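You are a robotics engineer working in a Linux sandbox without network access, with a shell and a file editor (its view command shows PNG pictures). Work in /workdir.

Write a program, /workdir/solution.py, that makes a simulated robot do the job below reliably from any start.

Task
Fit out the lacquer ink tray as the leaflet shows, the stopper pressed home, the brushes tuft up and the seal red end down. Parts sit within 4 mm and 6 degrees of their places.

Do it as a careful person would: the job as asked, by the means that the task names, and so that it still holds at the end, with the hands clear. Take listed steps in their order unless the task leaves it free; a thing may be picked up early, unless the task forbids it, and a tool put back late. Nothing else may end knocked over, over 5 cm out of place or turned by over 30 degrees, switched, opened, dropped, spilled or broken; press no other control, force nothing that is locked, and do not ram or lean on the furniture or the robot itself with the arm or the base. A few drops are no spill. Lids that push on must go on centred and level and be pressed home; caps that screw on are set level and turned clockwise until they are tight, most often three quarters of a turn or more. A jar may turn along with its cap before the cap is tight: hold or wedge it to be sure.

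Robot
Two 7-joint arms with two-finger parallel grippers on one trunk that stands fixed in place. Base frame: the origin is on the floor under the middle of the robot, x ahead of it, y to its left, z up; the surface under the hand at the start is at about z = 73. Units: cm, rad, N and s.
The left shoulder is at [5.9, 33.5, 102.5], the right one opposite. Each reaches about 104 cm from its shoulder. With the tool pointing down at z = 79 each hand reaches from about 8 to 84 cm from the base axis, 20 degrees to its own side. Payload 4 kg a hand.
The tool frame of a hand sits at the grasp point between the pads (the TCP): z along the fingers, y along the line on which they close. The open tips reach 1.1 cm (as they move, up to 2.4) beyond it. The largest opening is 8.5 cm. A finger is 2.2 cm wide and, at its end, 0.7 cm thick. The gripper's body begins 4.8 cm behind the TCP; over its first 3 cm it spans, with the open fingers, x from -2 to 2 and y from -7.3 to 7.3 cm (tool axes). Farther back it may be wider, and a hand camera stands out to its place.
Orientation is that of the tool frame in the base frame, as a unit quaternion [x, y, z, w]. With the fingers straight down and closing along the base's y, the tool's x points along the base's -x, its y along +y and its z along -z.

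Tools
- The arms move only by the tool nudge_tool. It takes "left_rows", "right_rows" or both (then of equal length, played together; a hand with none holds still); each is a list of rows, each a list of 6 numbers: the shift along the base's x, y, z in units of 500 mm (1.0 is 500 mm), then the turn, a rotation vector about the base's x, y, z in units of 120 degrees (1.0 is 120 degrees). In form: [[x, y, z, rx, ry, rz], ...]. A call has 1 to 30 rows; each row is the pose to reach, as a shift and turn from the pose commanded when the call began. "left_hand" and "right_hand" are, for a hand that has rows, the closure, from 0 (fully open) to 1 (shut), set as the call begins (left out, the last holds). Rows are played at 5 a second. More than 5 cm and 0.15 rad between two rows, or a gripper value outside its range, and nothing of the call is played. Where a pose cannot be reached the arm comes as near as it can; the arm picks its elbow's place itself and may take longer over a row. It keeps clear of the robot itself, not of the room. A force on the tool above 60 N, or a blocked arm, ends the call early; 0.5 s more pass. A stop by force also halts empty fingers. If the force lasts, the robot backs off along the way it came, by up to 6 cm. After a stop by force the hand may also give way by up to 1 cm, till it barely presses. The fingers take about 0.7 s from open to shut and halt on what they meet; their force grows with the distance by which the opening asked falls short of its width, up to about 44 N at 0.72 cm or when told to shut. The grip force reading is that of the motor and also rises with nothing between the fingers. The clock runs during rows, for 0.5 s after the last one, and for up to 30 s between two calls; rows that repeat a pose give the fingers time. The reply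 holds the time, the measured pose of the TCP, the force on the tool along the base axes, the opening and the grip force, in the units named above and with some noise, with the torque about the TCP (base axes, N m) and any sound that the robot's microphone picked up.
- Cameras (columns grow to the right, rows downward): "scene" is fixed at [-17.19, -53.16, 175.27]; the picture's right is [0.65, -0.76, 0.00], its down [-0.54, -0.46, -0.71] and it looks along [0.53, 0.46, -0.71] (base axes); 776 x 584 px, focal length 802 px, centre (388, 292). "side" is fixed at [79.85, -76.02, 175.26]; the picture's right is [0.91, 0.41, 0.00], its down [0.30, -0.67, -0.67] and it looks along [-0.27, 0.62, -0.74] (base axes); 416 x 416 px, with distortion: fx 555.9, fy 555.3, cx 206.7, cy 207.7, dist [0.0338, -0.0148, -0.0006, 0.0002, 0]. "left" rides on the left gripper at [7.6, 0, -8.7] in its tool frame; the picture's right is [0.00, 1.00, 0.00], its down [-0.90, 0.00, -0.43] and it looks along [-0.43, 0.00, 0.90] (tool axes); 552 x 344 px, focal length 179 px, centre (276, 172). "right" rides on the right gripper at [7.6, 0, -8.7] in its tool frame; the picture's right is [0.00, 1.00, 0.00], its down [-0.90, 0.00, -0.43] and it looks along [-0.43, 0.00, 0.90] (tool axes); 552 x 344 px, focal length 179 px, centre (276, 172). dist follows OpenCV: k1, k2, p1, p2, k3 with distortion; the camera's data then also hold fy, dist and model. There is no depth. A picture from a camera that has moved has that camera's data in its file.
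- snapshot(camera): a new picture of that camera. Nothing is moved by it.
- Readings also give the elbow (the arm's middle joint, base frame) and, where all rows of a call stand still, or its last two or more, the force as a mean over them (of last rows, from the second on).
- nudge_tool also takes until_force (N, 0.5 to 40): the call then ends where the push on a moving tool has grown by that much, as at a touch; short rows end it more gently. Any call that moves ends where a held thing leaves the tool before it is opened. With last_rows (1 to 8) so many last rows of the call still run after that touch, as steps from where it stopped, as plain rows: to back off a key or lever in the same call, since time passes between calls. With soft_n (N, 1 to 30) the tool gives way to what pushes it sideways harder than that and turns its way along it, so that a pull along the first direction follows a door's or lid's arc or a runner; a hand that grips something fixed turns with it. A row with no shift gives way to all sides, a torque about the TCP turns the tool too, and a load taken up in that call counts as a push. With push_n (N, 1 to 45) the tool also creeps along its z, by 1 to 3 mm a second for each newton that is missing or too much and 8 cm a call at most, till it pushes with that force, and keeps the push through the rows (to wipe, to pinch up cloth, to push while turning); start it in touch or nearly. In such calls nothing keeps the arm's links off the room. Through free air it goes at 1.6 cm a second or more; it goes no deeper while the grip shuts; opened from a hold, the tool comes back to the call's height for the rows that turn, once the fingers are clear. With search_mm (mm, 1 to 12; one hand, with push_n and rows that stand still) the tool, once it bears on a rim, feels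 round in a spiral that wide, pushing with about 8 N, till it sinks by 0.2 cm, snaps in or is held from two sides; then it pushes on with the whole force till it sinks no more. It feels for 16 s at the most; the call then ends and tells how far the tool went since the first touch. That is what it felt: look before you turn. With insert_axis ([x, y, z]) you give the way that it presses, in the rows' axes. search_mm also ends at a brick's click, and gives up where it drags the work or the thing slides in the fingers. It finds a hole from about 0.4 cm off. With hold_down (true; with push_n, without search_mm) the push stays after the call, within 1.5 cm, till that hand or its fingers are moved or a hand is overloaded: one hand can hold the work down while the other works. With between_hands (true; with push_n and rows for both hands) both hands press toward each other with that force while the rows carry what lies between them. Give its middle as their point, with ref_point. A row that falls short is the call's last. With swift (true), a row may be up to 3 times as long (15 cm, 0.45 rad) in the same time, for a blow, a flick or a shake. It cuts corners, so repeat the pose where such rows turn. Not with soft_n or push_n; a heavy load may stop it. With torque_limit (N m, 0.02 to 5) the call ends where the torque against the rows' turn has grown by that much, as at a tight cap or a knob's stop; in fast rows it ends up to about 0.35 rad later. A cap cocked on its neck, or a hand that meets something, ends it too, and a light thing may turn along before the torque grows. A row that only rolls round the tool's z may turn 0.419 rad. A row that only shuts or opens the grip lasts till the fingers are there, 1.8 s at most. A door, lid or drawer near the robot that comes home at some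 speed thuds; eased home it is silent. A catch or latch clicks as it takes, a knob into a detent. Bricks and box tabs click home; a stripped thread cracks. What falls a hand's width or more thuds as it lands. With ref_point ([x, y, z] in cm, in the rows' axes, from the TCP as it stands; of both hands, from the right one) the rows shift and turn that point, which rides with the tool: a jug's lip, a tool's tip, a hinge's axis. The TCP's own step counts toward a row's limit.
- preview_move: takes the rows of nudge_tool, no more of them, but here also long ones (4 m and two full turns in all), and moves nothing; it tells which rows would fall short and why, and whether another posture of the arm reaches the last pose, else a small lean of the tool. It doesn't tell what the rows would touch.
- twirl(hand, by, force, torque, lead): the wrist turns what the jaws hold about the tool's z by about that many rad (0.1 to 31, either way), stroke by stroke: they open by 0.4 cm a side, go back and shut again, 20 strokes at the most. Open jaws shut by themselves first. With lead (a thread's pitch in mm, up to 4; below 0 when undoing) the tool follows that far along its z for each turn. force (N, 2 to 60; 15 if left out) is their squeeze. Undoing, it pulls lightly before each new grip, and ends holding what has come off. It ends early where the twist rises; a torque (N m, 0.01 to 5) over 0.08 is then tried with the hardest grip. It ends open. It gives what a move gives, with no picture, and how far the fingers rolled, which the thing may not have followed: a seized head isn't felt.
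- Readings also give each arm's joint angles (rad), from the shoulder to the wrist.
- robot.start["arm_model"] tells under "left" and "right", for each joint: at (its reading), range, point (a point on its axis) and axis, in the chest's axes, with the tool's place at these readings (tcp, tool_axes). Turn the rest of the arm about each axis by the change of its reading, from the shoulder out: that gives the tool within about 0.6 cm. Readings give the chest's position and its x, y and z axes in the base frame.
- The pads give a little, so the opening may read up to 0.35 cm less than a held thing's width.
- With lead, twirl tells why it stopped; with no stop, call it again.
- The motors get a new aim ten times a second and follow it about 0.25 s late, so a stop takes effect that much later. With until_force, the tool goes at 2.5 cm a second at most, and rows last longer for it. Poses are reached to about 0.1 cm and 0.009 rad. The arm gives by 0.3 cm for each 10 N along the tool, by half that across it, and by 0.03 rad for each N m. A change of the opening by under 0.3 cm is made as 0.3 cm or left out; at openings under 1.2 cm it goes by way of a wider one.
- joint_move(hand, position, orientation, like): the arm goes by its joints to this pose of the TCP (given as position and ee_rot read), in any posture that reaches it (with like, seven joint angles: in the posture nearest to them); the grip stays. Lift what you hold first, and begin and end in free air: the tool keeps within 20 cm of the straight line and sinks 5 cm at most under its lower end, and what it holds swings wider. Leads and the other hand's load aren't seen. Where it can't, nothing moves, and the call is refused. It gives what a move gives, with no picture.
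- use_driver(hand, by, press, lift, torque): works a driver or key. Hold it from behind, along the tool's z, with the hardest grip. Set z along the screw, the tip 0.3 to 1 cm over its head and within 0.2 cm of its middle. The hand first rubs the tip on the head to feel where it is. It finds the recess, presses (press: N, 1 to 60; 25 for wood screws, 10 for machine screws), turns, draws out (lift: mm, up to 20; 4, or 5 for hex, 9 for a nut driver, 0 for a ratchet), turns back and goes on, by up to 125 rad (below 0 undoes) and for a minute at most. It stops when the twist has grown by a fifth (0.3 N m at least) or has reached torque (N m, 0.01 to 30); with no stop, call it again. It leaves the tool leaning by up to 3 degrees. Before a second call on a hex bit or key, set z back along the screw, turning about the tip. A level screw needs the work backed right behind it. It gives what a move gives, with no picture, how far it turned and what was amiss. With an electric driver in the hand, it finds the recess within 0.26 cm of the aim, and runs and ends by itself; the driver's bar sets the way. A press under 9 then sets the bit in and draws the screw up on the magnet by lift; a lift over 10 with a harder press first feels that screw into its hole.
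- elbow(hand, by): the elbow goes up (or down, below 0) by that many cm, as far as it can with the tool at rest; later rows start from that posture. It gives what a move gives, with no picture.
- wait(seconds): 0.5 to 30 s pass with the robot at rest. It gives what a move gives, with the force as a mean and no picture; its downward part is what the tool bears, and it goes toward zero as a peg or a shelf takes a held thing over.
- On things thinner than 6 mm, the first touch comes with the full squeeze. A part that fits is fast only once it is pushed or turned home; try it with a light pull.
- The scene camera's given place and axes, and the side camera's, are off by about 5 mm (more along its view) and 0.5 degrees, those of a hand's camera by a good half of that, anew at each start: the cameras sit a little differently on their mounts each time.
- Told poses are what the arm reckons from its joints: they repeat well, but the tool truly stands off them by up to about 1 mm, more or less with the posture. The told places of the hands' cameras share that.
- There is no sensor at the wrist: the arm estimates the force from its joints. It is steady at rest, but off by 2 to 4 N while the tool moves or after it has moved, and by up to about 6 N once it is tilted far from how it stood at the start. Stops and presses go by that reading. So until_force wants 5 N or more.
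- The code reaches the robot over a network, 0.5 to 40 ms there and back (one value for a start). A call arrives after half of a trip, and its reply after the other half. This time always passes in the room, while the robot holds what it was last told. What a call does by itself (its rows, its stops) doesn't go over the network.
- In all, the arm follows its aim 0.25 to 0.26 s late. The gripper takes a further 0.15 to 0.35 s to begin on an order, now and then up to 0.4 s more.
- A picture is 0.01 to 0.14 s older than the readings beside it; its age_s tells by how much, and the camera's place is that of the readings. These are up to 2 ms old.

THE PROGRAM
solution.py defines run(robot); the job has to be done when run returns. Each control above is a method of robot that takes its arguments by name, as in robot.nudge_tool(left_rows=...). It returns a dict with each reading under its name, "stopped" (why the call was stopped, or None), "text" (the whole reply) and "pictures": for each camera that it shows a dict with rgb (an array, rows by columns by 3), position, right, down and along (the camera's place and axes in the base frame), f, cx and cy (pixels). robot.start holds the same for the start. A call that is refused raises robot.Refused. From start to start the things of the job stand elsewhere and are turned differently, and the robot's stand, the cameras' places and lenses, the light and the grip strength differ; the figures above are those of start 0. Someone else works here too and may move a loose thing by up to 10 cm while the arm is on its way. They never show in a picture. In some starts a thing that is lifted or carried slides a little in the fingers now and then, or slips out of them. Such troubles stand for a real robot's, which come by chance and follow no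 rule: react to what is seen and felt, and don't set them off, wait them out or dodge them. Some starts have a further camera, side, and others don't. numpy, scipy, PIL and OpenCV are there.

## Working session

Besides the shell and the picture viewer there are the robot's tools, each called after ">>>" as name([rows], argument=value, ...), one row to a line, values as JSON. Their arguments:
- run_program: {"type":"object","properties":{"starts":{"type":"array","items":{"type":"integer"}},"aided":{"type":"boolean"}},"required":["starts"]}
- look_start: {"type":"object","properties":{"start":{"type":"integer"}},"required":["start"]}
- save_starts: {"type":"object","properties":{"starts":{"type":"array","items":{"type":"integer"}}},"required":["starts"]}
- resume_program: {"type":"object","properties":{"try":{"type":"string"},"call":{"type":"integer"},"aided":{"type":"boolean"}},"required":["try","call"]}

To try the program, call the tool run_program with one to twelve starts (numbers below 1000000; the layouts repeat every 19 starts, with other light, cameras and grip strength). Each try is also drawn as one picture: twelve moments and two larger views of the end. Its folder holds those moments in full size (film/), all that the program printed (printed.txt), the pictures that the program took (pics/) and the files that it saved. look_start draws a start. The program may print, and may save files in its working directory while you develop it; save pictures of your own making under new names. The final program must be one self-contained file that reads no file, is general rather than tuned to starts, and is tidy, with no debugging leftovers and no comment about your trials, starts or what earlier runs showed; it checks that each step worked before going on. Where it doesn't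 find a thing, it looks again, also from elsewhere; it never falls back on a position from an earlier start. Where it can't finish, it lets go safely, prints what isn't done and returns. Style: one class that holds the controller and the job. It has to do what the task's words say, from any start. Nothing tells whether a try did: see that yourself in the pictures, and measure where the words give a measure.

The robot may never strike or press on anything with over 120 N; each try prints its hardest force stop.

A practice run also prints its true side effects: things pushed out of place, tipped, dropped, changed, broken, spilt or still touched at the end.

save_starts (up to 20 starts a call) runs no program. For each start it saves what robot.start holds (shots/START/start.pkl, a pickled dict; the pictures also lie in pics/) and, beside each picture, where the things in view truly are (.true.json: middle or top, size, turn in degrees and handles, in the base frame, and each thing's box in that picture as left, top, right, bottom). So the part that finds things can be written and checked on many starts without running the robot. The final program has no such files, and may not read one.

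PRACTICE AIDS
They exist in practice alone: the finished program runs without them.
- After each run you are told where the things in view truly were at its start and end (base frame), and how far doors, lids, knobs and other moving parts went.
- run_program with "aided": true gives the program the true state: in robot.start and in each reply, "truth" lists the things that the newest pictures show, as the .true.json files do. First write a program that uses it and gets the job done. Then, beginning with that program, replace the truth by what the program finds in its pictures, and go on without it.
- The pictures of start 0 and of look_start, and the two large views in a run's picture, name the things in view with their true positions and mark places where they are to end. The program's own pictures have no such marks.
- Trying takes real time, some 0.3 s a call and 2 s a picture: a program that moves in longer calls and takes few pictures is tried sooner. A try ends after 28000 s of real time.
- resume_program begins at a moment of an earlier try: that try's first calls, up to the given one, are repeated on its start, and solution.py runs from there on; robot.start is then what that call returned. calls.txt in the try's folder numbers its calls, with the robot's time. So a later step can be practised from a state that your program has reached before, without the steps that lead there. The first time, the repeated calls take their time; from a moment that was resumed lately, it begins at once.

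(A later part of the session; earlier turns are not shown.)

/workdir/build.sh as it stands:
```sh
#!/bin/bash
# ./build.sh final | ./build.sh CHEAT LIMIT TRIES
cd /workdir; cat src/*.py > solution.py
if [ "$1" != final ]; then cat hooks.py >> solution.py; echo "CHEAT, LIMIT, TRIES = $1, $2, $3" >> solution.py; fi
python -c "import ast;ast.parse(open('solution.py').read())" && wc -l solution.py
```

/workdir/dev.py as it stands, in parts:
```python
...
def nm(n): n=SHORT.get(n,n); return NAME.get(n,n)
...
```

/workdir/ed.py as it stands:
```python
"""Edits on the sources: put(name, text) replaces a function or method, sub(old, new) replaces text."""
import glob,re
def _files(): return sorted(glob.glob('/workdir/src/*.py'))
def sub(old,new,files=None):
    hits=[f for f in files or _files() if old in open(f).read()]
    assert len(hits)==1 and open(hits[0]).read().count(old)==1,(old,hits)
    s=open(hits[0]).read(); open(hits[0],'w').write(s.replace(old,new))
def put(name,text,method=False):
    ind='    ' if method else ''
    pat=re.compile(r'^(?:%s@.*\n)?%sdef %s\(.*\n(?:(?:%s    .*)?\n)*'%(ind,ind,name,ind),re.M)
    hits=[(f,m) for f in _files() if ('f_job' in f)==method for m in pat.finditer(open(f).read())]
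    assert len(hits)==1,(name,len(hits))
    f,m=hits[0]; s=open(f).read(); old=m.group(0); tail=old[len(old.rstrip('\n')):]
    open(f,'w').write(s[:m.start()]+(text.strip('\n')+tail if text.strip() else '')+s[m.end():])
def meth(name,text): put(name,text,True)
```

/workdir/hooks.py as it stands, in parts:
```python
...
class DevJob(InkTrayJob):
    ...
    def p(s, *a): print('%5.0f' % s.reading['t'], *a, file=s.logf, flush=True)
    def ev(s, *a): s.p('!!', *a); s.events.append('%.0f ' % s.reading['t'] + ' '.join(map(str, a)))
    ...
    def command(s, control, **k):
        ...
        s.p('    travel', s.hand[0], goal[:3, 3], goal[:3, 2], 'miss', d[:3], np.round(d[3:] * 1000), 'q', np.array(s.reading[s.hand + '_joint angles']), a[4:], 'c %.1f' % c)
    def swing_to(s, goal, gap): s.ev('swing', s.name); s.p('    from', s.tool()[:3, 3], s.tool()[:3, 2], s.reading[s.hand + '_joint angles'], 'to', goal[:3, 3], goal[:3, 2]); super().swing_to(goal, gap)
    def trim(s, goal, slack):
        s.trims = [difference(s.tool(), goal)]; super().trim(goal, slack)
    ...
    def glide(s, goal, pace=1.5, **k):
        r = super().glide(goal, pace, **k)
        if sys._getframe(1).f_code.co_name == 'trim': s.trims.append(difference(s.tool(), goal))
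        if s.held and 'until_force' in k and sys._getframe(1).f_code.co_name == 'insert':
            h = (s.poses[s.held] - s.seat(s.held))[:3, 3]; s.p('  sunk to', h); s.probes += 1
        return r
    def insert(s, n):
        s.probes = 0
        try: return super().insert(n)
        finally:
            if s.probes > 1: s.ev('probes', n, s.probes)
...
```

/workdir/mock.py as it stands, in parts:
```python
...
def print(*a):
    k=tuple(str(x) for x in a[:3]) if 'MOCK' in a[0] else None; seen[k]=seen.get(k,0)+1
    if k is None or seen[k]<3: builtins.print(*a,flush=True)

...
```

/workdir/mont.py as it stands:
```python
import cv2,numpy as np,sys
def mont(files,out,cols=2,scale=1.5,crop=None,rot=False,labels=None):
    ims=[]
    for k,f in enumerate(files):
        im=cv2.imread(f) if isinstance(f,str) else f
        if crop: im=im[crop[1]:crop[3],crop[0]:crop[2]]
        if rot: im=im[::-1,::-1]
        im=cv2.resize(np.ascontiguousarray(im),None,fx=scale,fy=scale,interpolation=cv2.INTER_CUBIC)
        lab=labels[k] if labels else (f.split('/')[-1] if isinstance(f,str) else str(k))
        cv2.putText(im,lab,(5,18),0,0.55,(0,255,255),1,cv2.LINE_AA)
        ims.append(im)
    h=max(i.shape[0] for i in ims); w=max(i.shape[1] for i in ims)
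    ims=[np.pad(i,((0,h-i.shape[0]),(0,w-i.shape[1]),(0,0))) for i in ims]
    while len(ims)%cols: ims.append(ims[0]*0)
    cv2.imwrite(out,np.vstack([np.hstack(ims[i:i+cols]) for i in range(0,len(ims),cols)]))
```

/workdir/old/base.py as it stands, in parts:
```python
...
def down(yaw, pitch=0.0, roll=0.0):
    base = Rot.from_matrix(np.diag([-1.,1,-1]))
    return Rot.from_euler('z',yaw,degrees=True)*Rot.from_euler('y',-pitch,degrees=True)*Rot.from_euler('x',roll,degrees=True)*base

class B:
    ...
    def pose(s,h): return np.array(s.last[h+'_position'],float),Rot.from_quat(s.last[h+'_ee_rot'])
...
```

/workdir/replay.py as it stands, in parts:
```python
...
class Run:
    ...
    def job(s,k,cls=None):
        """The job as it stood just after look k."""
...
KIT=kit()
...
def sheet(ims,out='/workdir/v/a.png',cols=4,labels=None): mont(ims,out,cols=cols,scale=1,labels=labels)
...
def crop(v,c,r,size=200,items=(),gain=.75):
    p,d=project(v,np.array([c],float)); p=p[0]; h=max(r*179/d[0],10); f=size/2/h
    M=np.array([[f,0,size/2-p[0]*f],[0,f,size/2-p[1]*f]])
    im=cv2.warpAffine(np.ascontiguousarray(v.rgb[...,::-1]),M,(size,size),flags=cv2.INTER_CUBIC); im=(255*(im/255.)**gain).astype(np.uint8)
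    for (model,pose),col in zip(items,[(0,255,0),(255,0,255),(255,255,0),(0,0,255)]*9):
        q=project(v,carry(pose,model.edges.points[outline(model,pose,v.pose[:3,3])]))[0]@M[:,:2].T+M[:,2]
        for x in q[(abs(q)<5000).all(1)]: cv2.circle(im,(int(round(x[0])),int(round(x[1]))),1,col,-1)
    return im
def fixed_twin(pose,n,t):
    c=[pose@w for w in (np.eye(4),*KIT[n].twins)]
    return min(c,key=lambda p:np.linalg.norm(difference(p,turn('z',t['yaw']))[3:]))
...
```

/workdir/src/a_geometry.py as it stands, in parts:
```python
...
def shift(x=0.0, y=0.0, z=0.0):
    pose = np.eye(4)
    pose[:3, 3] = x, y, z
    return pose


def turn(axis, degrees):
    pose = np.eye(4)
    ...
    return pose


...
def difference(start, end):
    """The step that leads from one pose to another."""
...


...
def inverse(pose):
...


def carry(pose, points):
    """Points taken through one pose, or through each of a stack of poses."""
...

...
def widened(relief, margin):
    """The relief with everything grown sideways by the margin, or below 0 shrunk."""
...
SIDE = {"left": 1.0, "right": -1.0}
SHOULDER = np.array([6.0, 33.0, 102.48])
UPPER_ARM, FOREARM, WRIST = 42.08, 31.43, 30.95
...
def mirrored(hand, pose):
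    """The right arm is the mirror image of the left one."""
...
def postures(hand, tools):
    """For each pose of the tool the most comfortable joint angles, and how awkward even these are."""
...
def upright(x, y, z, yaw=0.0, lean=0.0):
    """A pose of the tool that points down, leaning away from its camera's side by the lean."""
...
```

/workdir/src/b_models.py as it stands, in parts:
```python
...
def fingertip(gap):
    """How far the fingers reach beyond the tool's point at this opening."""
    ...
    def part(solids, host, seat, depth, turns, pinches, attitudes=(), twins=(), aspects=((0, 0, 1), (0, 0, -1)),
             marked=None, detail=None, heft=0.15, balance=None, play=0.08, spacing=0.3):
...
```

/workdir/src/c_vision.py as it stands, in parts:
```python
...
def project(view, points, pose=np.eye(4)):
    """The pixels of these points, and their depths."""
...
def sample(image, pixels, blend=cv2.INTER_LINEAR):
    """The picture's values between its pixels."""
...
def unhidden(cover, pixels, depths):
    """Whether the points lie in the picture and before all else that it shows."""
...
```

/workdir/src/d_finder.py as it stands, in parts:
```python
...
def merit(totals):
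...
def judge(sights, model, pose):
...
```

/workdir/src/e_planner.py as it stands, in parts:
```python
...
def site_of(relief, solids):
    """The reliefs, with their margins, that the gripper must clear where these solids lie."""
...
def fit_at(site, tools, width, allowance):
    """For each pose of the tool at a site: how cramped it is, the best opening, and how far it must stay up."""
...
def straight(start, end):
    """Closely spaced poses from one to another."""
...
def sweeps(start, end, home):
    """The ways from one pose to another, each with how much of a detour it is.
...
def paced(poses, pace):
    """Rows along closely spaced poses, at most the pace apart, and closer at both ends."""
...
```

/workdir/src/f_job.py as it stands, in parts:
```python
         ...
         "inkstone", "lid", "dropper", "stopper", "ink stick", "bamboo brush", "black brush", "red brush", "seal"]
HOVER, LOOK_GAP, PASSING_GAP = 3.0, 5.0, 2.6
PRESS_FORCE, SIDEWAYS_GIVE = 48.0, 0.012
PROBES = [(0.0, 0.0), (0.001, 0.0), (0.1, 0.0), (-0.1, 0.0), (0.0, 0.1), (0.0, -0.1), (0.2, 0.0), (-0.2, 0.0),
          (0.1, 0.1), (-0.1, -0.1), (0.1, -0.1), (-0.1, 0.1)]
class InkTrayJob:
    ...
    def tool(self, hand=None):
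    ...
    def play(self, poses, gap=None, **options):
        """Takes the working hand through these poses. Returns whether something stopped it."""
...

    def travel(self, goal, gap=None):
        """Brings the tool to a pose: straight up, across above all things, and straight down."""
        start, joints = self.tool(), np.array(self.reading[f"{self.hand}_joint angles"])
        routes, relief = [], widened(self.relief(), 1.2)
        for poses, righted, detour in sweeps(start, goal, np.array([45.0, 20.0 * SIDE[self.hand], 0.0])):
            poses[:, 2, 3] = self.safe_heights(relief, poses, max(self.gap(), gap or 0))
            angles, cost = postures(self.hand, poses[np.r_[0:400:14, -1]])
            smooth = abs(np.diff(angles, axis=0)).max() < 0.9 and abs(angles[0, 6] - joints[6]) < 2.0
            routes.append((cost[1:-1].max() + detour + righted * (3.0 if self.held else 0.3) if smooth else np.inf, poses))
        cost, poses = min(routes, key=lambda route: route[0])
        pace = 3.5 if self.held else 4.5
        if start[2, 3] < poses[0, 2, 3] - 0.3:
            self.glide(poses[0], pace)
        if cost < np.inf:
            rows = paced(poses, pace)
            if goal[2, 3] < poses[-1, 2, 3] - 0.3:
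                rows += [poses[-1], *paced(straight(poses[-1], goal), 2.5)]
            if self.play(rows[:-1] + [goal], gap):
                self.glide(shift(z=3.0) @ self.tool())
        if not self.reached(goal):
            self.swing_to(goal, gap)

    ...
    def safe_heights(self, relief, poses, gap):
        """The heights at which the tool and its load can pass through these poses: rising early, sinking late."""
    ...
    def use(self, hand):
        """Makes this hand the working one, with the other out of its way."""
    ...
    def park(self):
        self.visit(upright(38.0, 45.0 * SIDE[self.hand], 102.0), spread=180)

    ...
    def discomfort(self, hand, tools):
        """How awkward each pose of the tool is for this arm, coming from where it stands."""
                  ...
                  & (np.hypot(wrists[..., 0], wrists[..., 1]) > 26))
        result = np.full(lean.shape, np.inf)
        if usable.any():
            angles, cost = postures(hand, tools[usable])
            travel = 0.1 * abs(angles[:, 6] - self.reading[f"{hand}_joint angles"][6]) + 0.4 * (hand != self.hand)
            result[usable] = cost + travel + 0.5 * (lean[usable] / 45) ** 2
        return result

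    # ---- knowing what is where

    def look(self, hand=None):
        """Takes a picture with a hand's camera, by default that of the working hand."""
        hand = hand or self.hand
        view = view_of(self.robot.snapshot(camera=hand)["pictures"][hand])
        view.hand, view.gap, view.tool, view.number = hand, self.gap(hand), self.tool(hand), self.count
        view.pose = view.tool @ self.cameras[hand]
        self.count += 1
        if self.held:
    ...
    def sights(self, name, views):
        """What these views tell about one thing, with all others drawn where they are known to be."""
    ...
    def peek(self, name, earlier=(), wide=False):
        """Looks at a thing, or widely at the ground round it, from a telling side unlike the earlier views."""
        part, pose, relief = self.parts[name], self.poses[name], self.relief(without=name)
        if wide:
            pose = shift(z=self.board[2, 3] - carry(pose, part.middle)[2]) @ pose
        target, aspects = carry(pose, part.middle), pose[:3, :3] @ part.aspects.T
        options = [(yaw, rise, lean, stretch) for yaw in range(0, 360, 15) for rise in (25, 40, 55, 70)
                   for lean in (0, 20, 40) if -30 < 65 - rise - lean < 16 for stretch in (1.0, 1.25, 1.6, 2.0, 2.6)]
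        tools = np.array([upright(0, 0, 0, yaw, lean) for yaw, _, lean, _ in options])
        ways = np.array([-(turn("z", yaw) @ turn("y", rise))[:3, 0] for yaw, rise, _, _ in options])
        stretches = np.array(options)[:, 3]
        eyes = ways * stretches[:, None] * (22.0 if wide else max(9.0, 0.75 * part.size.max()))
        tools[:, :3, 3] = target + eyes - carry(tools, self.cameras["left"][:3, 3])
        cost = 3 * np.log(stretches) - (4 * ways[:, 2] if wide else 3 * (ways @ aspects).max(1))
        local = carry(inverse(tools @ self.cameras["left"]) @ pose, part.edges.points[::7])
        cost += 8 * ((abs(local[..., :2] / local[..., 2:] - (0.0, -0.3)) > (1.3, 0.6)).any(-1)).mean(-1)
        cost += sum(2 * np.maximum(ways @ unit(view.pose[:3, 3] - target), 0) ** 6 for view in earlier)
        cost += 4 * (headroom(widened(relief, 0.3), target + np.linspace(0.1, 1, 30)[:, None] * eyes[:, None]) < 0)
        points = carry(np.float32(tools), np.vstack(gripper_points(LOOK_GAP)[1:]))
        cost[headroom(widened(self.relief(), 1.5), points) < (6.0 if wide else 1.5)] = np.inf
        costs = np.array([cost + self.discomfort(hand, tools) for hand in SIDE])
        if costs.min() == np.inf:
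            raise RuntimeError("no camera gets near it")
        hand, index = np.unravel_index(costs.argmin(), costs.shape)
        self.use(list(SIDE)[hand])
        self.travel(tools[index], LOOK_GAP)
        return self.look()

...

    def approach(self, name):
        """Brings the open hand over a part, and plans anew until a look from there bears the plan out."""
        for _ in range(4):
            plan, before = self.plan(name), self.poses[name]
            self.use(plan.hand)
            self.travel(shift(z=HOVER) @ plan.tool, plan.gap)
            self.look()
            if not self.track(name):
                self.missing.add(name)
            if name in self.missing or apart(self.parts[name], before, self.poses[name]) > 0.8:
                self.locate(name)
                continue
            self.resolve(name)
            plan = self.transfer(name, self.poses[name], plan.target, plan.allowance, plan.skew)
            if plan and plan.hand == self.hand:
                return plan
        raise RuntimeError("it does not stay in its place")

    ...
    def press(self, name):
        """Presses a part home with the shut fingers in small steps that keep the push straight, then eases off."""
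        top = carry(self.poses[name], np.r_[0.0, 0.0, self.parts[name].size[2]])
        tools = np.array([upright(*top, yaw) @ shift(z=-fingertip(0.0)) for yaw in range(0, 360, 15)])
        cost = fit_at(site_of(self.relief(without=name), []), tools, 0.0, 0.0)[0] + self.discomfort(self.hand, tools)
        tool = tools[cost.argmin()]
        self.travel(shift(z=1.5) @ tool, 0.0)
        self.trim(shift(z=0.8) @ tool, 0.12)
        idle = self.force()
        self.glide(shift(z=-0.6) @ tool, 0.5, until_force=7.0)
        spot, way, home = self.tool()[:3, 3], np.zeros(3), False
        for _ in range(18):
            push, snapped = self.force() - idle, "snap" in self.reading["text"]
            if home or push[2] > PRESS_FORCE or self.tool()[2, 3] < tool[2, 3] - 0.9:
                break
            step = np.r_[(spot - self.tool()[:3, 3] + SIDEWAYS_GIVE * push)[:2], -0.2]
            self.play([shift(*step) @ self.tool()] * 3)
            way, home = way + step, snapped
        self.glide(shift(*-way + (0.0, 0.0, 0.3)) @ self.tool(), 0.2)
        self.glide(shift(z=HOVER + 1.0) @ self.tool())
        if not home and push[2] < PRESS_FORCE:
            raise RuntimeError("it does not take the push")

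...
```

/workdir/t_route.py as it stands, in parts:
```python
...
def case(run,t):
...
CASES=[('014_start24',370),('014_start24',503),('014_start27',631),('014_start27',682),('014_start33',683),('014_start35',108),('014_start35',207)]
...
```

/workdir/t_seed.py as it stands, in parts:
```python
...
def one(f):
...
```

```bash
cd /workdir && cp -r src /tmp/src_014 && cat > /tmp/e1.py <<'EOF'
import sys; sys.path.insert(0,'/workdir')
from ed import *
meth('travel','''
    def sweep_to(self, goal, gap=None):
        """Takes the tool straight up, across above all things, and straight down. Returns whether it got there."""
        start, joints = self.tool(), np.array(self.reading[f"{self.hand}_joint angles"])
        routes, relief = [], widened(self.relief(), 1.2)
        for poses, righted, detour in sweeps(start, goal, np.array([45.0, 20.0 * SIDE[self.hand], 0.0])):
            poses[:, 2, 3] = self.safe_heights(relief, poses, max(self.gap(), gap or 0))
            angles, cost = postures(self.hand, poses[np.r_[0:400:14, -1]])
            if abs(np.diff(angles, axis=0)).max() < 0.9 and abs(angles[0, 6] - joints[6]) < 2.0:
                routes.append((cost[1:-1].max() + detour + righted * (3.0 if self.held else 0.3), poses))
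        cost, poses = min(routes, key=lambda route: route[0], default=(np.inf, None))
        if cost == np.inf:
            return False
        pace = 3.5 if self.held else 4.5
        if start[2, 3] < poses[0, 2, 3] - 0.3:
            self.glide(poses[0], pace)
        rows = paced(poses, pace)
        if goal[2, 3] < poses[-1, 2, 3] - 0.3:
            rows += [poses[-1], *paced(straight(poses[-1], goal), 2.5)]
        self.play(rows[:-1] + [goal], gap)
        return (abs(difference(self.tool(), goal)) < np.repeat([0.5, 0.04], 3)).all()
''')
meth('swing_to','''
    def travel(self, goal, gap=None):
        """Brings the tool to a pose. Where rows do not lead there, the arm's joints first turn it high up."""
        if self.sweep_to(goal, gap):
            return
        wrist = TURNING_PLACE * (1.0, SIDE[self.hand], 1.0)
        before, after = (shift(*wrist) @ shift(*WRIST * pose[:3, 2] - pose[:3, 3]) @ pose for pose in (self.tool(), goal))
        if not self.sweep_to(before):
            self.glide(shift(z=max(SAFE_HEIGHT - self.tool()[2, 3], 0.0)) @ self.tool(), 3.5)
        self.command("joint_move", hand=self.hand, position=after[:3, 3].tolist(),
                     orientation=Rotation.from_matrix(after[:3, :3]).as_quat().tolist(),
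                     like=postures(self.hand, after)[0].tolist())
        if not self.sweep_to(goal, gap):
            raise RuntimeError("the arm does not get there")
''')
meth('reached','')
sub('upright(38.0, 45.0 * SIDE[self.hand], 102.0)','upright(50.0, 46.0 * SIDE[self.hand], 100.0)')
sub('HOVER, LOOK_GAP, PASSING_GAP = 3.0, 5.0, 2.6\n','HOVER, LOOK_GAP, PASSING_GAP = 3.0, 5.0, 2.6\nSAFE_HEIGHT, TURNING_PLACE = 104.0, np.array([50.0, 25.0, 138.0])\n')
sub('''    def swing_to(s, goal, gap): s.ev('swing', s.name); s.p('    from', s.tool()[:3, 3], s.tool()[:3, 2], s.reading[s.hand + '_joint angles'], 'to', goal[:3, 3], goal[:3, 2]); super().swing_to(goal, gap)
''','''    def sweep_to(s, goal, gap=None):
        t = s.reading['t']; r = super().sweep_to(goal, gap)
        if not r: s.ev('no sweep', s.name, 'held' * bool(s.held), 'moved' * (t != s.reading['t'])); s.p('    from', s.tool()[:3, 3], s.tool()[:3, 2], s.reading[s.hand + '_joint angles'], 'to', goal[:3, 3], goal[:3, 2])
        return r
''',['/workdir/hooks.py'])
EOF
python /tmp/e1.py && ./build.sh False 1300 5 && cat dev.py | head -30 && cat > t_route2.py <<'EOF'
from t_route import *
def show(j,start,goal,gap):
    relief=widened(j.relief(),1.2); out=[]
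    for poses,righted,detour in sweeps(start,goal,np.array([45.,20*SIDE[j.hand],0])):
        poses[:,2,3]=j.safe_heights(relief,poses,max(j.gap(),gap)); a,c=postures(j.hand,poses[np.r_[0:400:14,-1]])
        out.append('%.1f/%.1f'%(c[1:-1].max(),abs(np.diff(a,axis=0)).max()))
    print('   ',out[:4])
for run,t in CASES:
    j,goal,gap=case(run,t); start=j.tool(); print(run,t,j.hand,start[:3,3].round(),goal[:3,3].round())
    wrist = TURNING_PLACE * (1.0, SIDE[j.hand], 1.0)
    before, after = (shift(*wrist) @ shift(*WRIST * pose[:3, 2] - pose[:3, 3]) @ pose for pose in (start, goal))
    show(j,start,before,gap); show(j,after,goal,gap)
EOF
./py t_route2.py
```

```text
1978 solution.py
import pickle,time,sys,glob,os
os.environ.setdefault('OMP_NUM_THREADS','1'); os.environ.setdefault('OPENBLAS_NUM_THREADS','1')
from truth import SHORT,load as load_truth
from mont import mont
for f in sorted(glob.glob('/workdir/src/*.py')): exec(compile(open(f).read(),f,'exec'))
cv2.setNumThreads(1)
np.set_printoptions(precision=2,suppress=True,linewidth=200)
NAME={'short':'short divider','long':'long divider','stone':'inkstone','stick':'ink stick','bamboo':'bamboo brush','black':'black brush','red':'red brush','ink tray':'tray'}
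def nm(n): n=SHORT.get(n,n); return NAME.get(n,n)
def toolpose(r,h):
    T=shift(*r[h+'_position']); T[:3,:3]=Rotation.from_quat(r[h+'_ee_rot']).as_matrix(); return T
def mkview(v,k=0):
    w=view_of(v['pic']); w.rgb=v['pic']['rgb']; w.hand=v['cam']; w.tag=v['tag']; w.number=k
    w.tool=toolpose(v['read'],w.hand); w.gap=v['read'][w.hand+'_finger_gap']; w.truth={nm(t['name']):t for t in v['truth'] or []}; w.read=v['read']
    return w
def load_raw(run): return pickle.load(open(f'/workdir/runs/{run}/views.pkl','rb'))
def load_views(run): return [mkview(v,k) for k,v in enumerate(load_raw(run)['views'])]
def tpose(t): return shift(t['centre'][0],t['centre'][1],t['foot_top_z'][0])@turn('z',t['yaw'])
def overlay(w,items,box=None,s=4,gain=0.7,pad=12):
    P=[]
    for model,pose in items:
        sh=outline(model,pose,w.pose[:3,3]); P.append(project(w,carry(pose,model.edges.points[sh]))[0])
    P=np.vstack(P)
    if box is None:
        lo=np.clip(P.min(0)-pad,0,[540,330]).astype(int); hi=np.clip(P.max(0)+pad,lo+8,[552,344]).astype(int); box=(*lo,*hi)
    im=w.rgb[box[1]:box[3],box[0]:box[2],::-1]
    if s>20: s=s/max(im.shape[:2])
    im=cv2.resize((255*(im/255.)**gain).astype(np.uint8),None,fx=s,fy=s,interpolation=cv2.INTER_CUBIC)
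    for p in (P-box[:2]+0.5)*s-0.5:
        if abs(p).max()<5000: cv2.circle(im,(int(round(p[0])),int(round(p[1]))),1,(0,255,0),-1)
014_start24 370 right [ 49. -19.  79.] [ 53. -24.  79.]
    ['0.4/0.3', '0.4/0.3', '0.3/0.2', '0.3/0.2']
    ['0.0/0.0', '0.0/0.1', '0.0/0.2', '0.0/0.2']
014_start24 503 right [ 69. -17.  94.] [ 70. -14.  84.]
    ['0.0/0.0', '0.0/0.1', '0.2/0.1', '0.0/0.1']
    ['0.4/0.1', '0.3/0.3', '0.3/0.3', '0.3/0.3']
014_start27 631 right [ 75. -28.  94.] [ 75. -24.  84.]
    ['0.0/0.1', '0.0/0.2', '0.2/0.1', '0.0/0.1']
    ['0.1/0.3', '0.1/0.3', '0.1/0.2', '0.1/0.2']
014_start27 682 right [ 75. -33.  92.] [ 75. -30.  86.]
    ['0.0/0.1', '0.0/0.2', '0.1/0.1', '0.0/0.1']
    ['inf/0.4', '0.5/0.4', 'inf/0.4', '0.4/0.4']
014_start33 683 left [44. 25. 81.] [48. 28. 84.]
    ['2.5/3.6', '2.5/3.6', '1.8/5.4', '1.9/5.4']
    ['0.1/0.3', '0.1/0.3', '0.0/0.2', '0.1/0.2']
014_start35 108 right [75. -9. 92.] [ 72. -11.  84.]
    ['0.0/0.0', '0.0/0.1', '0.5/0.2', '0.0/0.1']
    ['inf/0.5', '0.4/0.5', 'inf/0.5', '0.4/0.5']
014_start35 207 right [72. -6. 83.] [72. -2. 82.]
    ['inf/0.6', 'inf/0.6', 'inf/0.6', 'inf/0.6']
    ['0.1/0.3', '0.2/0.4', 'inf/0.6', '0.0/0.2']
```

```bash
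cd /workdir && cat > /tmp/e2.py <<'EOF'
import sys; sys.path.insert(0,'/workdir')
from ed import *
sub('''        costs = np.array([cost + self.discomfort(hand, tools) for hand in SIDE])
        if costs.min() == np.inf:
            raise RuntimeError("no camera gets near it")
        hand, index = np.unravel_index(costs.argmin(), costs.shape)
        self.use(list(SIDE)[hand])
        self.travel(tools[index], LOOK_GAP)
''','''        self.travel(self.choose(tools, cost), LOOK_GAP)
''')
sub('''    # ---- knowing what is where
''','''    def choose(self, tools, cost):
        """The best of these poses of the tool for either hand; that hand becomes the working one."""
        costs = np.array([cost + self.discomfort(hand, tools) for hand in SIDE])
        if costs.min() == np.inf:
            raise RuntimeError("no hand gets near it")
        hand, index = np.unravel_index(costs.argmin(), costs.shape)
        self.use(list(SIDE)[hand])
        return tools[index]

    # ---- knowing what is where
''')
sub('''        cost = fit_at(site_of(self.relief(without=name), []), tools, 0.0, 0.0)[0] + self.discomfort(self.hand, tools)
        tool = tools[cost.argmin()]
''','''        tool = self.choose(tools, fit_at(site_of(self.relief(without=name), []), tools, 0.0, 0.0)[0])
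''')
EOF
python /tmp/e2.py; cat truth.py | head -20; cat > /tmp/t1.py <<'EOF'
from dev import *
for s in range(19):
    T={nm(k):v for k,v in load_truth(s).items()} if isinstance(load_truth(s),dict) else {nm(t['name']):t for t in load_truth(s)}
    t=T['tray']; P=shift(*t['centre'][:2],73.9)@turn('z',t['yaw'])
    top=carry(P,np.array([0.8,5.75,0.6+2.7+2.38]))
    tools=np.array([upright(*top,yaw)@shift(z=-fingertip(0.)-3) for yaw in range(0,360,15)])
    print(s,top.round(1),round(t['yaw']),[ (np.isfinite(postures(h,tools)[1]).sum(), np.linalg.norm(mirrored(h,tools[0])[:3,3]+(0,0,WRIST)-SHOULDER).round(1)) for h in SIDE])
EOF
cp /tmp/t1.py t_tmp.py; ./py t_tmp.py | sed 's/np.int64//g; s/np.float64//g'
```

```text
import json,glob,numpy as np
SHORT={'short divider':'short','long divider':'long','purple inkstone':'stone','ink stick rest':'rest','vermilion ink stick':'stick','copper water dropper':'dropper','seal paste pot':'pot','blue porcelain lid':'lid','walnut brush stand':'stand','bamboo writing brush':'bamboo','black writing brush':'black','red writing brush':'red','green stone seal':'seal','brass stopper':'stopper','lacquer ink tray':'tray','ink kit board':'board'}
def load(s):
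    out={}
    for f in sorted(glob.glob(f'/workdir/shots/{s}/pics/*.true.json')):
        for t in json.load(open(f))['things']:
            out[SHORT.get(t['name'],t['name'])]=t
    return out
if __name__=='__main__':
    for s in range(19):
        T=load(s); c=np.array(T['tray']['centre']) if 'tray' in T else np.array(T['board']['centre'])-[4,0,0]
        print(s,c[:2],' '.join('%s(%.0f,%.0f,%d%s)'%(n[:5],*(np.array(t['centre'])-c)[:2],t['yaw'],'/%d'%t['tilt'] if t['tilt']>2 else '') for n,t in T.items() if n not in('tray','board','bamboo','black','red')))
0 [56.8  6.2 79.6] -90 [((24), (59.0)), ((24), (65.5))]
1 [51.8  1.2 79.6] -90 [((24), (57.3)), ((24), (58.7))]
2 [51.8  1.2 79.6] -90 [((24), (57.3)), ((24), (58.7))]
3 [ 51.8 -13.8  79.6] -90 [((24), (66.8)), ((24), (51.4))]Traceback (most recent call last):
  File "/workdir/t_tmp.py", line 4, in <module>
    t=T['tray']; P=shift(*t['centre'][:2],73.9)@turn('z',t['yaw'])
      ~^^^^^^^^
KeyError: 'tray'
```

```bash
cd /workdir && sed -i "s/t=T\['tray'\];/t=T.get('tray') or dict(centre=np.array(T['board']['centre'])-[4,0,0],yaw=-90);/" t_tmp.py && ./py t_tmp.py | sed 's/np.int64//g; s/np.float64//g'
```

```text
0 [56.8  6.2 79.6] -90 [((24), (59.0)), ((24), (65.5))]
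1 [51.8  1.2 79.6] -90 [((24), (57.3)), ((24), (58.7))]
2 [51.8  1.2 79.6] -90 [((24), (57.3)), ((24), (58.7))]
3 [ 51.8 -13.8  79.6] -90 [((24), (66.8)), ((24), (51.4))]
4 [46.8 -8.8 79.6] -90 [((24), (59.9)), ((24), (49.3))]
5 [61.8  1.2 79.6] -90 [((24), (65.6)), ((24), (66.8))]
6 [56.8  1.2 79.6] -90 [((24), (61.4)), ((24), (62.7))]
7 [66.8 -8.8 79.6] -90 [((0), (75.0)), ((24), (66.8))]
8 [66.8 -8.8 79.6] -90 [((0), (75.0)), ((24), (66.8))]
9 [56.8 -3.8 79.6] -90 [((24), (64.1)), ((24), (60.1))]
10 [51.8  1.2 79.6] -90 [((24), (57.3)), ((24), (58.7))]
11 [46.8 -3.8 79.6] -90 [((24), (56.6)), ((24), (51.9))]
12 [51.8  1.2 79.6] -90 [((24), (57.3)), ((24), (58.7))]
13 [61.8 -3.8 79.6] -90 [((24), (68.2)), ((24), (64.4))]
14 [51.8  1.2 79.6] -90 [((24), (57.3)), ((24), (58.7))]
15 [61.8  6.2 79.6] -90 [((24), (63.3)), ((24), (69.5))]
16 [56.8  1.2 79.6] -90 [((24), (61.4)), ((24), (62.7))]
17 [ 51.8 -13.8  79.6] -90 [((24), (66.8)), ((24), (51.4))]
18 [61.8  1.2 79.6] -90 [((24), (65.6)), ((24), (66.8))]
```

```bash
cd /workdir && ls runs | tr '\n' ' ' && cat > t_notch.py <<'EOF'
from replay import *
def notch(sight,pose,at,zs,W=(1,3,3)):
    view=sight.view; eye=carry(inverse(pose),view.pose[:3,3])
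    points=np.stack(np.meshgrid(at+np.linspace(-1.2,1.2,25),[0.29*np.sign(eye[1])],np.linspace(zs[0]+.17,zs[1]-.17,3)),-1)[0]
    pixels,depths=project(view,points,pose)
    if unhidden(sight.cover,pixels,depths).mean()<.9: return np.nan
    prof=cv2.blur(sample(view.colours,pixels).mean(1)*W,(1,4))
    a,b=prof[9:16]-prof[2:9],prof[9:16]-prof[16:23]
    return np.sqrt(np.maximum((a*b).sum(1).max(),0))
if __name__=='__main__':
  ims=[];lab=[]
  for pat in sys.argv[2:]:
   for d in sorted(glob.glob('runs/'+pat)):
    try: R=Run(os.path.basename(d))
    except Exception as e: continue
    n=sys.argv[1]+' divider'; at,zs=(2.5,(0,.7)) if 'long' in n else (0,(.7,1.4))
    for k in R.index(n):
        st=R.S[k]
        if st['tag'] not in('peek','approach') or k+1>=len(R.S) or n not in st['truth'] or st['truth'][n]['tilt']>30: continue
        try: j=R.job(k)
        except Exception: continue
        pose=fixed_twin(R.S[k+1]['poses'][n],n,st['truth'][n])
        if np.linalg.norm(carry(pose,KIT[n].middle)-st['truth'][n]['centre'])>.5: continue
        j.poses[n]=pose; s=j.sights(n,[R.view(k)])[0]; part=KIT[n]
        riv=pose@np.array([np.eye(4),*part.twins]); eye=carry(inverse(pose),s.view.pose[:3,3])
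        sc=np.array([notch(s,p,at,zs) for p in riv]); old=np.array([merit(judge([s],part,p)) for p in riv])
        print(R.name[1:3]+R.name[9:],k,st['tag'][:4],eye.round().astype(int),sc,(old[0]-old[1:].max()).round(1))
        ims.append(crop(R.view(k),carry(pose,part.middle),4.5,200)); lab.append(R.name[9:]+' %d'%k)
  sheet(ims[-40:],cols=8,labels=lab[-40:])
EOF
./py t_notch.py long '01[2-4]*'
```

```text
002_start1 003_start1 004_start1 005_start0 005_start1 005_start2 005_start3 005_start4 005_start5 005_start6 005_start7 005_start8 005_start9 006_start1 007_start18 008_start1 008_start11 008_start14 008_start25 008_start30 008_start6 011_start19 011_start20 011_start21 011_start23 011_start26 011_start31 012_start1 013_start20 013_start23 013_start31 014_start24 014_start27 014_start29 014_start33 014_start35 014_start36 1320 23 peek [ -3 -10  10] [0.46 0.04 0.   0.04] 0.7
1320 24 peek [ 6  6 12] [0.32 0.09 0.11 0.04] 2.2
1323 23 peek [ 1 -5 13] [0.32 0.04 0.09 0.05] 2.7
1323 24 peek [ 4 13 11] [ nan 0.07 0.07  nan] 3.0
1331 23 peek [ -3 -10  10] [0.56 0.03 0.09 0.02] 3.1
1424 25 peek [  8 -13   8] [0.58 0.04 0.05 0.05] 1.2
1427 23 peek [  4 -13  12] [0.74 0.05 0.    nan] 1.3
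1427 24 peek [ -6 -10  10] [0.77 0.05 0.   0.02] 0.8
1427 25 peek [-12  -3   6] [0.1  0.03 0.   0.02] 1.3
1429 23 peek [ 5  5 12] [0.25 0.07 0.14 0.  ] 1.2
1433 26 peek [-1  4 14] [0.17 0.02 0.08 0.02] 2.3
1433 27 peek [ -2 -10  10] [0.44 0.01 0.   0.02] 3.3
1435 44 peek [ 5 -8 10] [0.67 0.03 0.   0.02] 3.5
1436 23 peek [ 0 -8 12] [0.69  nan 0.   0.  ] 0.5
1436 24 peek [ 0  5 14] [0.31 0.05 0.12 0.05] 3.5
```

```bash
cd /workdir && sed -i "s/pose=fixed_twin(R.S\[k+1\]\['poses'\]\[n\]/pose=fixed_twin(R.S[k+(st['tag']=='peek')]['poses'][n]/" t_notch.py && ./py t_notch.py long '01[1-4]*' | grep -E "appr|^11" ; ./py t_notch.py short '01[1-4]*'
```

```text
1119 23 peek [ -3 -10   9] [0.6  0.02 0.   0.03] 2.6
1119 24 appr [-5  0 16] [0.06 0.02 0.09 0.04] -0.6
1120 23 peek [ 6  6 13] [0.28 0.03 0.12 0.07] 1.8
1120 24 appr [ 8  0 14] [0.05 0.02 0.08 0.03] 0.4
1121 23 peek [-2 -9  9] [0.2  0.06 0.02 0.01] 2.1
1121 24 appr [-12   0  14] [0.05 0.04 0.02 0.11] -0.5
1123 27 peek [ 4 12 11] [ nan  nan 0.05  nan] 0.3
1123 28 appr [ 8  0 15] [0.21 0.   0.23 0.  ] -0.0
1126 23 peek [-3 -9 11] [0.48 0.02 0.   0.01] 3.0
1126 24 appr [-4  0 17] [0.   0.02 0.   0.02] 0.0
1131 21 peek [ 0 -8 12] [0.56 0.03 0.06 0.02] 3.5
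1131 22 appr [-8  0 14] [0.   0.04 0.07 0.05] 0.1
1320 25 appr [ 8  0 14] [0.05 0.01 0.07 0.01] -0.3
1323 25 appr [10  0 13] [0.09 0.04 0.26 0.  ] 0.2
1331 24 appr [-7  0 15] [0.06 0.   0.12 0.  ] -0.2
1424 26 appr [ 5  0 16] [0.05 0.04 0.06 0.04] -0.6
1427 26 appr [-5 -1 17] [0.25 0.04 0.   0.09] -1.1
1429 24 appr [ 8  0 14] [0.02 0.01 0.06 0.01] -0.1
1433 28 appr [-8  0 14] [0.   0.05 0.01 0.02] 0.2
1435 45 appr [ 8  0 15] [0.03 0.02 0.05 0.  ] -1.5
1436 25 appr [-11   0  15] [0.04 0.05 0.06 0.08] -0.2
1119 18 peek [2 7 7] [0.15 0.  ] 7.7
1119 19 appr [ 8  0 14] [0.2  0.13] 1.3
1120 18 peek [-6 -5  7] [0.54 0.05] 5.0
1120 19 appr [-7  0 14] [0.28 0.04] 1.4
1121 18 peek [2 6 7] [0.11 0.  ] 3.9
1121 19 appr [ 3  0 15] [0.4  0.41] 1.5
1123 18 peek [-7 -7  8] [0.66 0.  ] 4.8
1123 19 appr [-8  0 15] [0.59 0.  ] 2.1
1123 21 peek [  6  -2 -19] [0.18 0.21] -0.3
1123 22 peek [-1  8 -5] [0.09 0.71] -5.3
1123 23 appr [  7   0 -13] [0.04 0.23] -0.0
1126 18 peek [-3  9  9] [0.02 0.  ] 1.7
1126 19 appr [-8  0 15] [0.45 0.  ] 0.7
1320 18 peek [2 8 7] [0.2 0.1] 4.9
1320 19 appr [ 7  0 14] [0.32 0.09] 1.4
1323 18 peek [4 7 7] [0.3  0.07] 4.4
1323 19 appr [ 8  0 15] [0.16 0.12] 0.5
1331 18 peek [ -9 -12  13] [0.24 0.07] 2.6
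1331 19 appr [-17  -1  10] [nan nan] 1.3
1424 18 peek [ 0  3 10] [0.23 0.12] 3.5
1424 19 appr [10  0 12] [0.05 0.  ] -0.5
1424 20 peek [ 4 11 -9] [0.   0.22] -1.1
1424 21 appr [ -1   0 -16] [0.13 0.13] -1.0
1427 18 peek [-4 -7  7] [0.3  0.05] 4.9
1427 19 appr [-5  0 16] [0.31 0.27] 1.4
1429 18 peek [-4 -6  7] [0.21 0.04] 3.1
1429 19 appr [-4  0 14] [0.42 0.42] 1.8
1433 21 peek [-1 -7  7] [0.23 0.05] 5.9
1433 22 appr [-8  0 14] [0.26 0.11] 2.0
1435 20 peek [  6 -13  13] [0.28 0.  ] 1.0
1435 21 appr [-16   0  10] [0.12 0.13] -0.6
1435 24 peek [ 3  8 18] [0.62 0.19] 2.9
1435 25 appr [-14   1  12] [0.05 0.02] -0.9
1435 26 peek [  0 -13  14] [0. 0.] 0.0
1435 37 peek [-8 -7 16] [nan nan] 0.0
1435 38 peek [ -1 -15  13] [0.24 0.  ] 2.2
1435 39 peek [-11 -10  13] [nan nan] 1.0
1435 40 appr [-2  0 17] [0.53 0.53] 1.0
1436 18 peek [ -7 -12   8] [0.35 0.06] 2.4
1436 19 appr [-8  0 14] [0.18 0.08] 0.9
```

View /workdir/v/a.png

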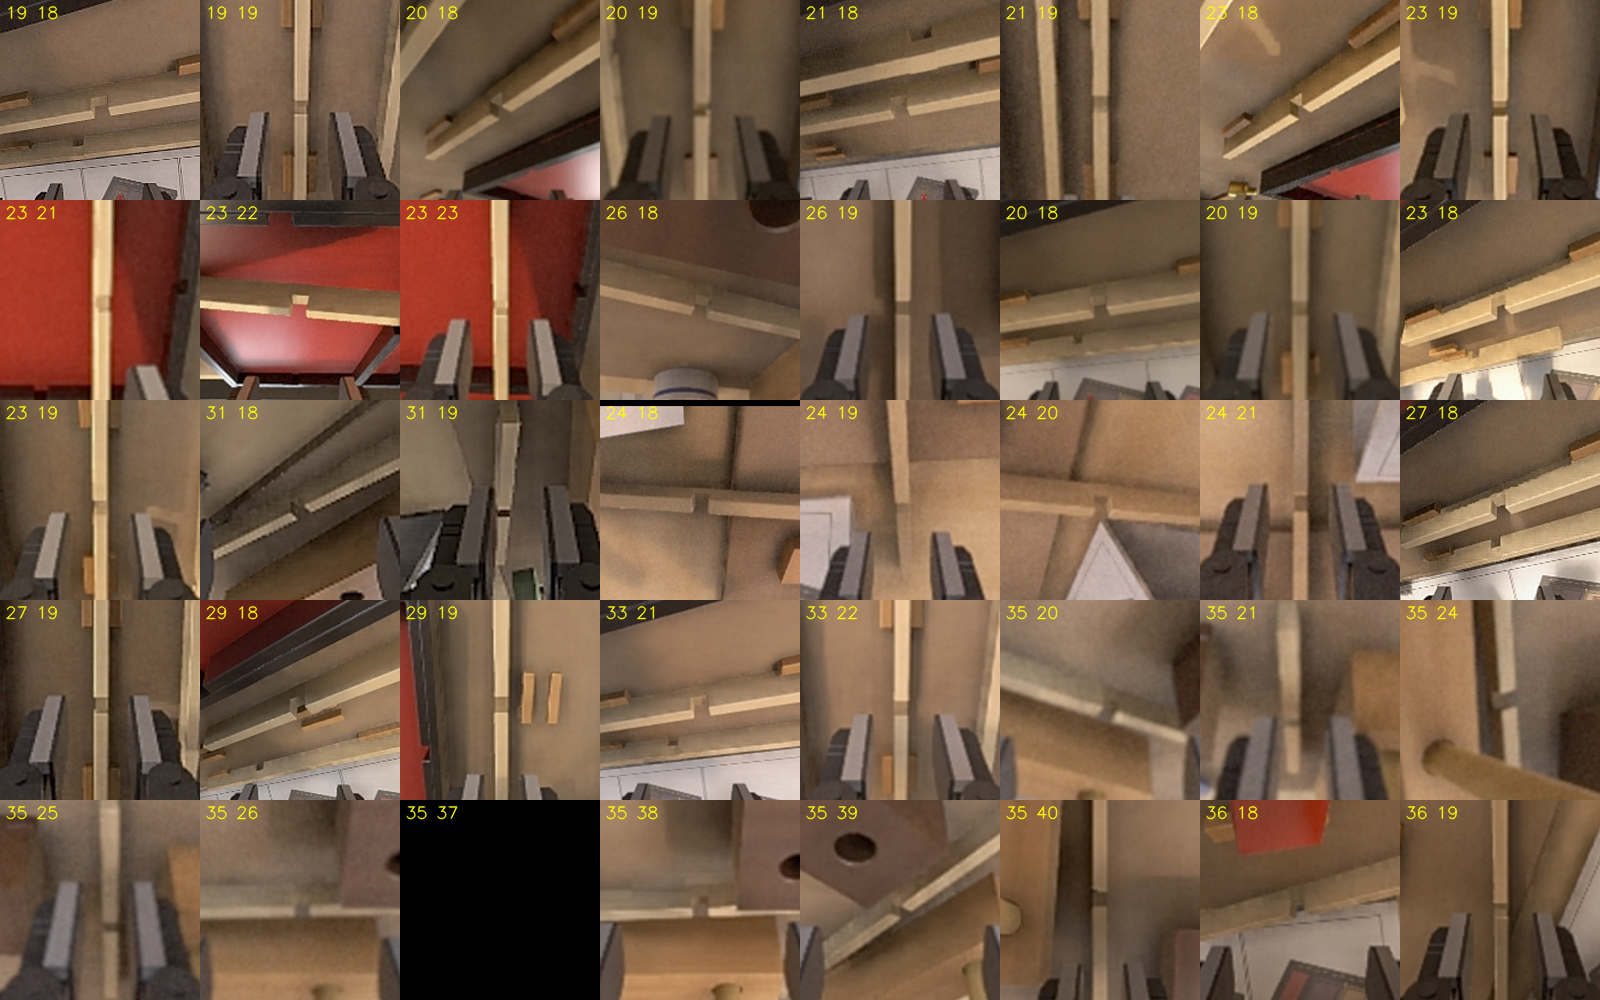

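```bash
cd /workdir && cat t_sunk.py | head -20; ./py t_sunk.py '01[1-4]*' | cut -c1-400
```

```text
import glob,re,sys,collections
res=collections.defaultdict(list)
for f in sorted(x for p in sys.argv[1].split() for x in glob.glob('runs/'+p+'/log.txt')):
    name=None; seq=[]; stop=False
    for l in open(f):
        if '=== attempt' in l:
            if seq: res[name].append(f.split('/')[1][9:]+':'+','.join(seq))
            name=l.split('attempt ')[1].strip(); seq=[]
        if "'until_force': 6.0" in l: stop='the force' in l
        if 'sunk to' in l: seq.append('%d%s'%(round(100*float(l.split('[')[1].split(']')[0].split()[2])),'' if stop else 'n'))
for k,v in res.items(): print(k,' '.join(v))
short divider 19:-12n 20:0n 21:3 23:-2 26:5 20:-6 23:-3 31:-6 24:4n 27:-7 29:1 33:12n 35:13 36:0
long divider 19:-7n 20:1 21:30 26:-7n 31:-2 20:-2 23:83 31:-11 24:-6 27:-4 29:-11 33:5 35:56 36:13
inkstone 19:-7 20:1n 21:-5 23:-8n 26:-4n 31:-9 20:-7 23:-3 31:-16 24:-6 27:-8 29:-6 33:-1 35:153,131,159,124,159,2 36:-12
rest 19:47n 20:78n 21:85n 23:88n 26:61n 31:61n 20:68n 23:90n 31:43n 24:68n 27:42n 29:53n 33:61n 35:95n 36:133,87n
pot 19:4 20:6 21:3 23:10 26:9n 31:1 20:13 23:7 31:13n 24:7 27:15 29:13n 33:12 35:26 36:14n
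dropper 19:0 20:14n 21:1 23:2 26:-7n 31:0 20:7 20:10 23:3 31:-2 24:4 27:15 29:-1 33:3 35:1 36:-6
lid 19:2n 20:-4n 21:-1n 23:9 26:0n 31:1n 20:6 23:1 31:-4 24:-4 27:-9 29:2 33:0 35:23 36:-1
ink stick 19:-5n 20:-13n 21:22 23:-1n 26:4 31:14 20:-4 23:1 31:12 24:-6 27:47,37,47,42,40,49,42,38,37,43,83,13 29:-5 33:4 35:41,40,11 36:6
stand 19:2n 20:23 21:8n 23:151,87 23:0 26:3n 31:2 20:6n 23:4 31:7n 24:10n 27:4 29:8n 33:2 35:150,141,7 36:2n
bamboo brush 19:0n 20:263,-7n 21:10 23:261,261,274,5n 26:18n 31:10 20:5 23:274,272,275,4 31:267,269,268,10n 24:271,269,272,1n 27:6 29:5n 33:16n 35:236,268,264,289,290,290,289,291,289,290,288,290 35:135 36:267,268,267,268,267,267,268,253,268,263,266,267 36:6
black brush 19:14 20:90n 21:93n 23:273,274,275,257,89n 26:88n 26:192 31:10 20:18 23:11 23:13 31:88n 24:1 27:17 29:-60n 33:11 35:17 36:268,267,267,-1
red brush 19:265,274,270,2n 20:95n 21:13 31:264,266,273,5 20:2 23:4 31:13 24:-1 27:1 29:11 33:273,271,270,258,272,272,272,1 35:273,270,271,268,271,-1 36:2
stopper 20:29 23:15 26:137,133,133,83,84,85,120,84,86,91,91,83 26:35 20:14 23:63,10 31:18 24:11 27:12 29:12 33:17 35:81,79,15 36:11
seal 31:213 20:4 23:7 31:19 24:5 27:-5 29:2 33:7 35:246,283,281,283,279,103 35:275,116 35:325,41 36:1
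```

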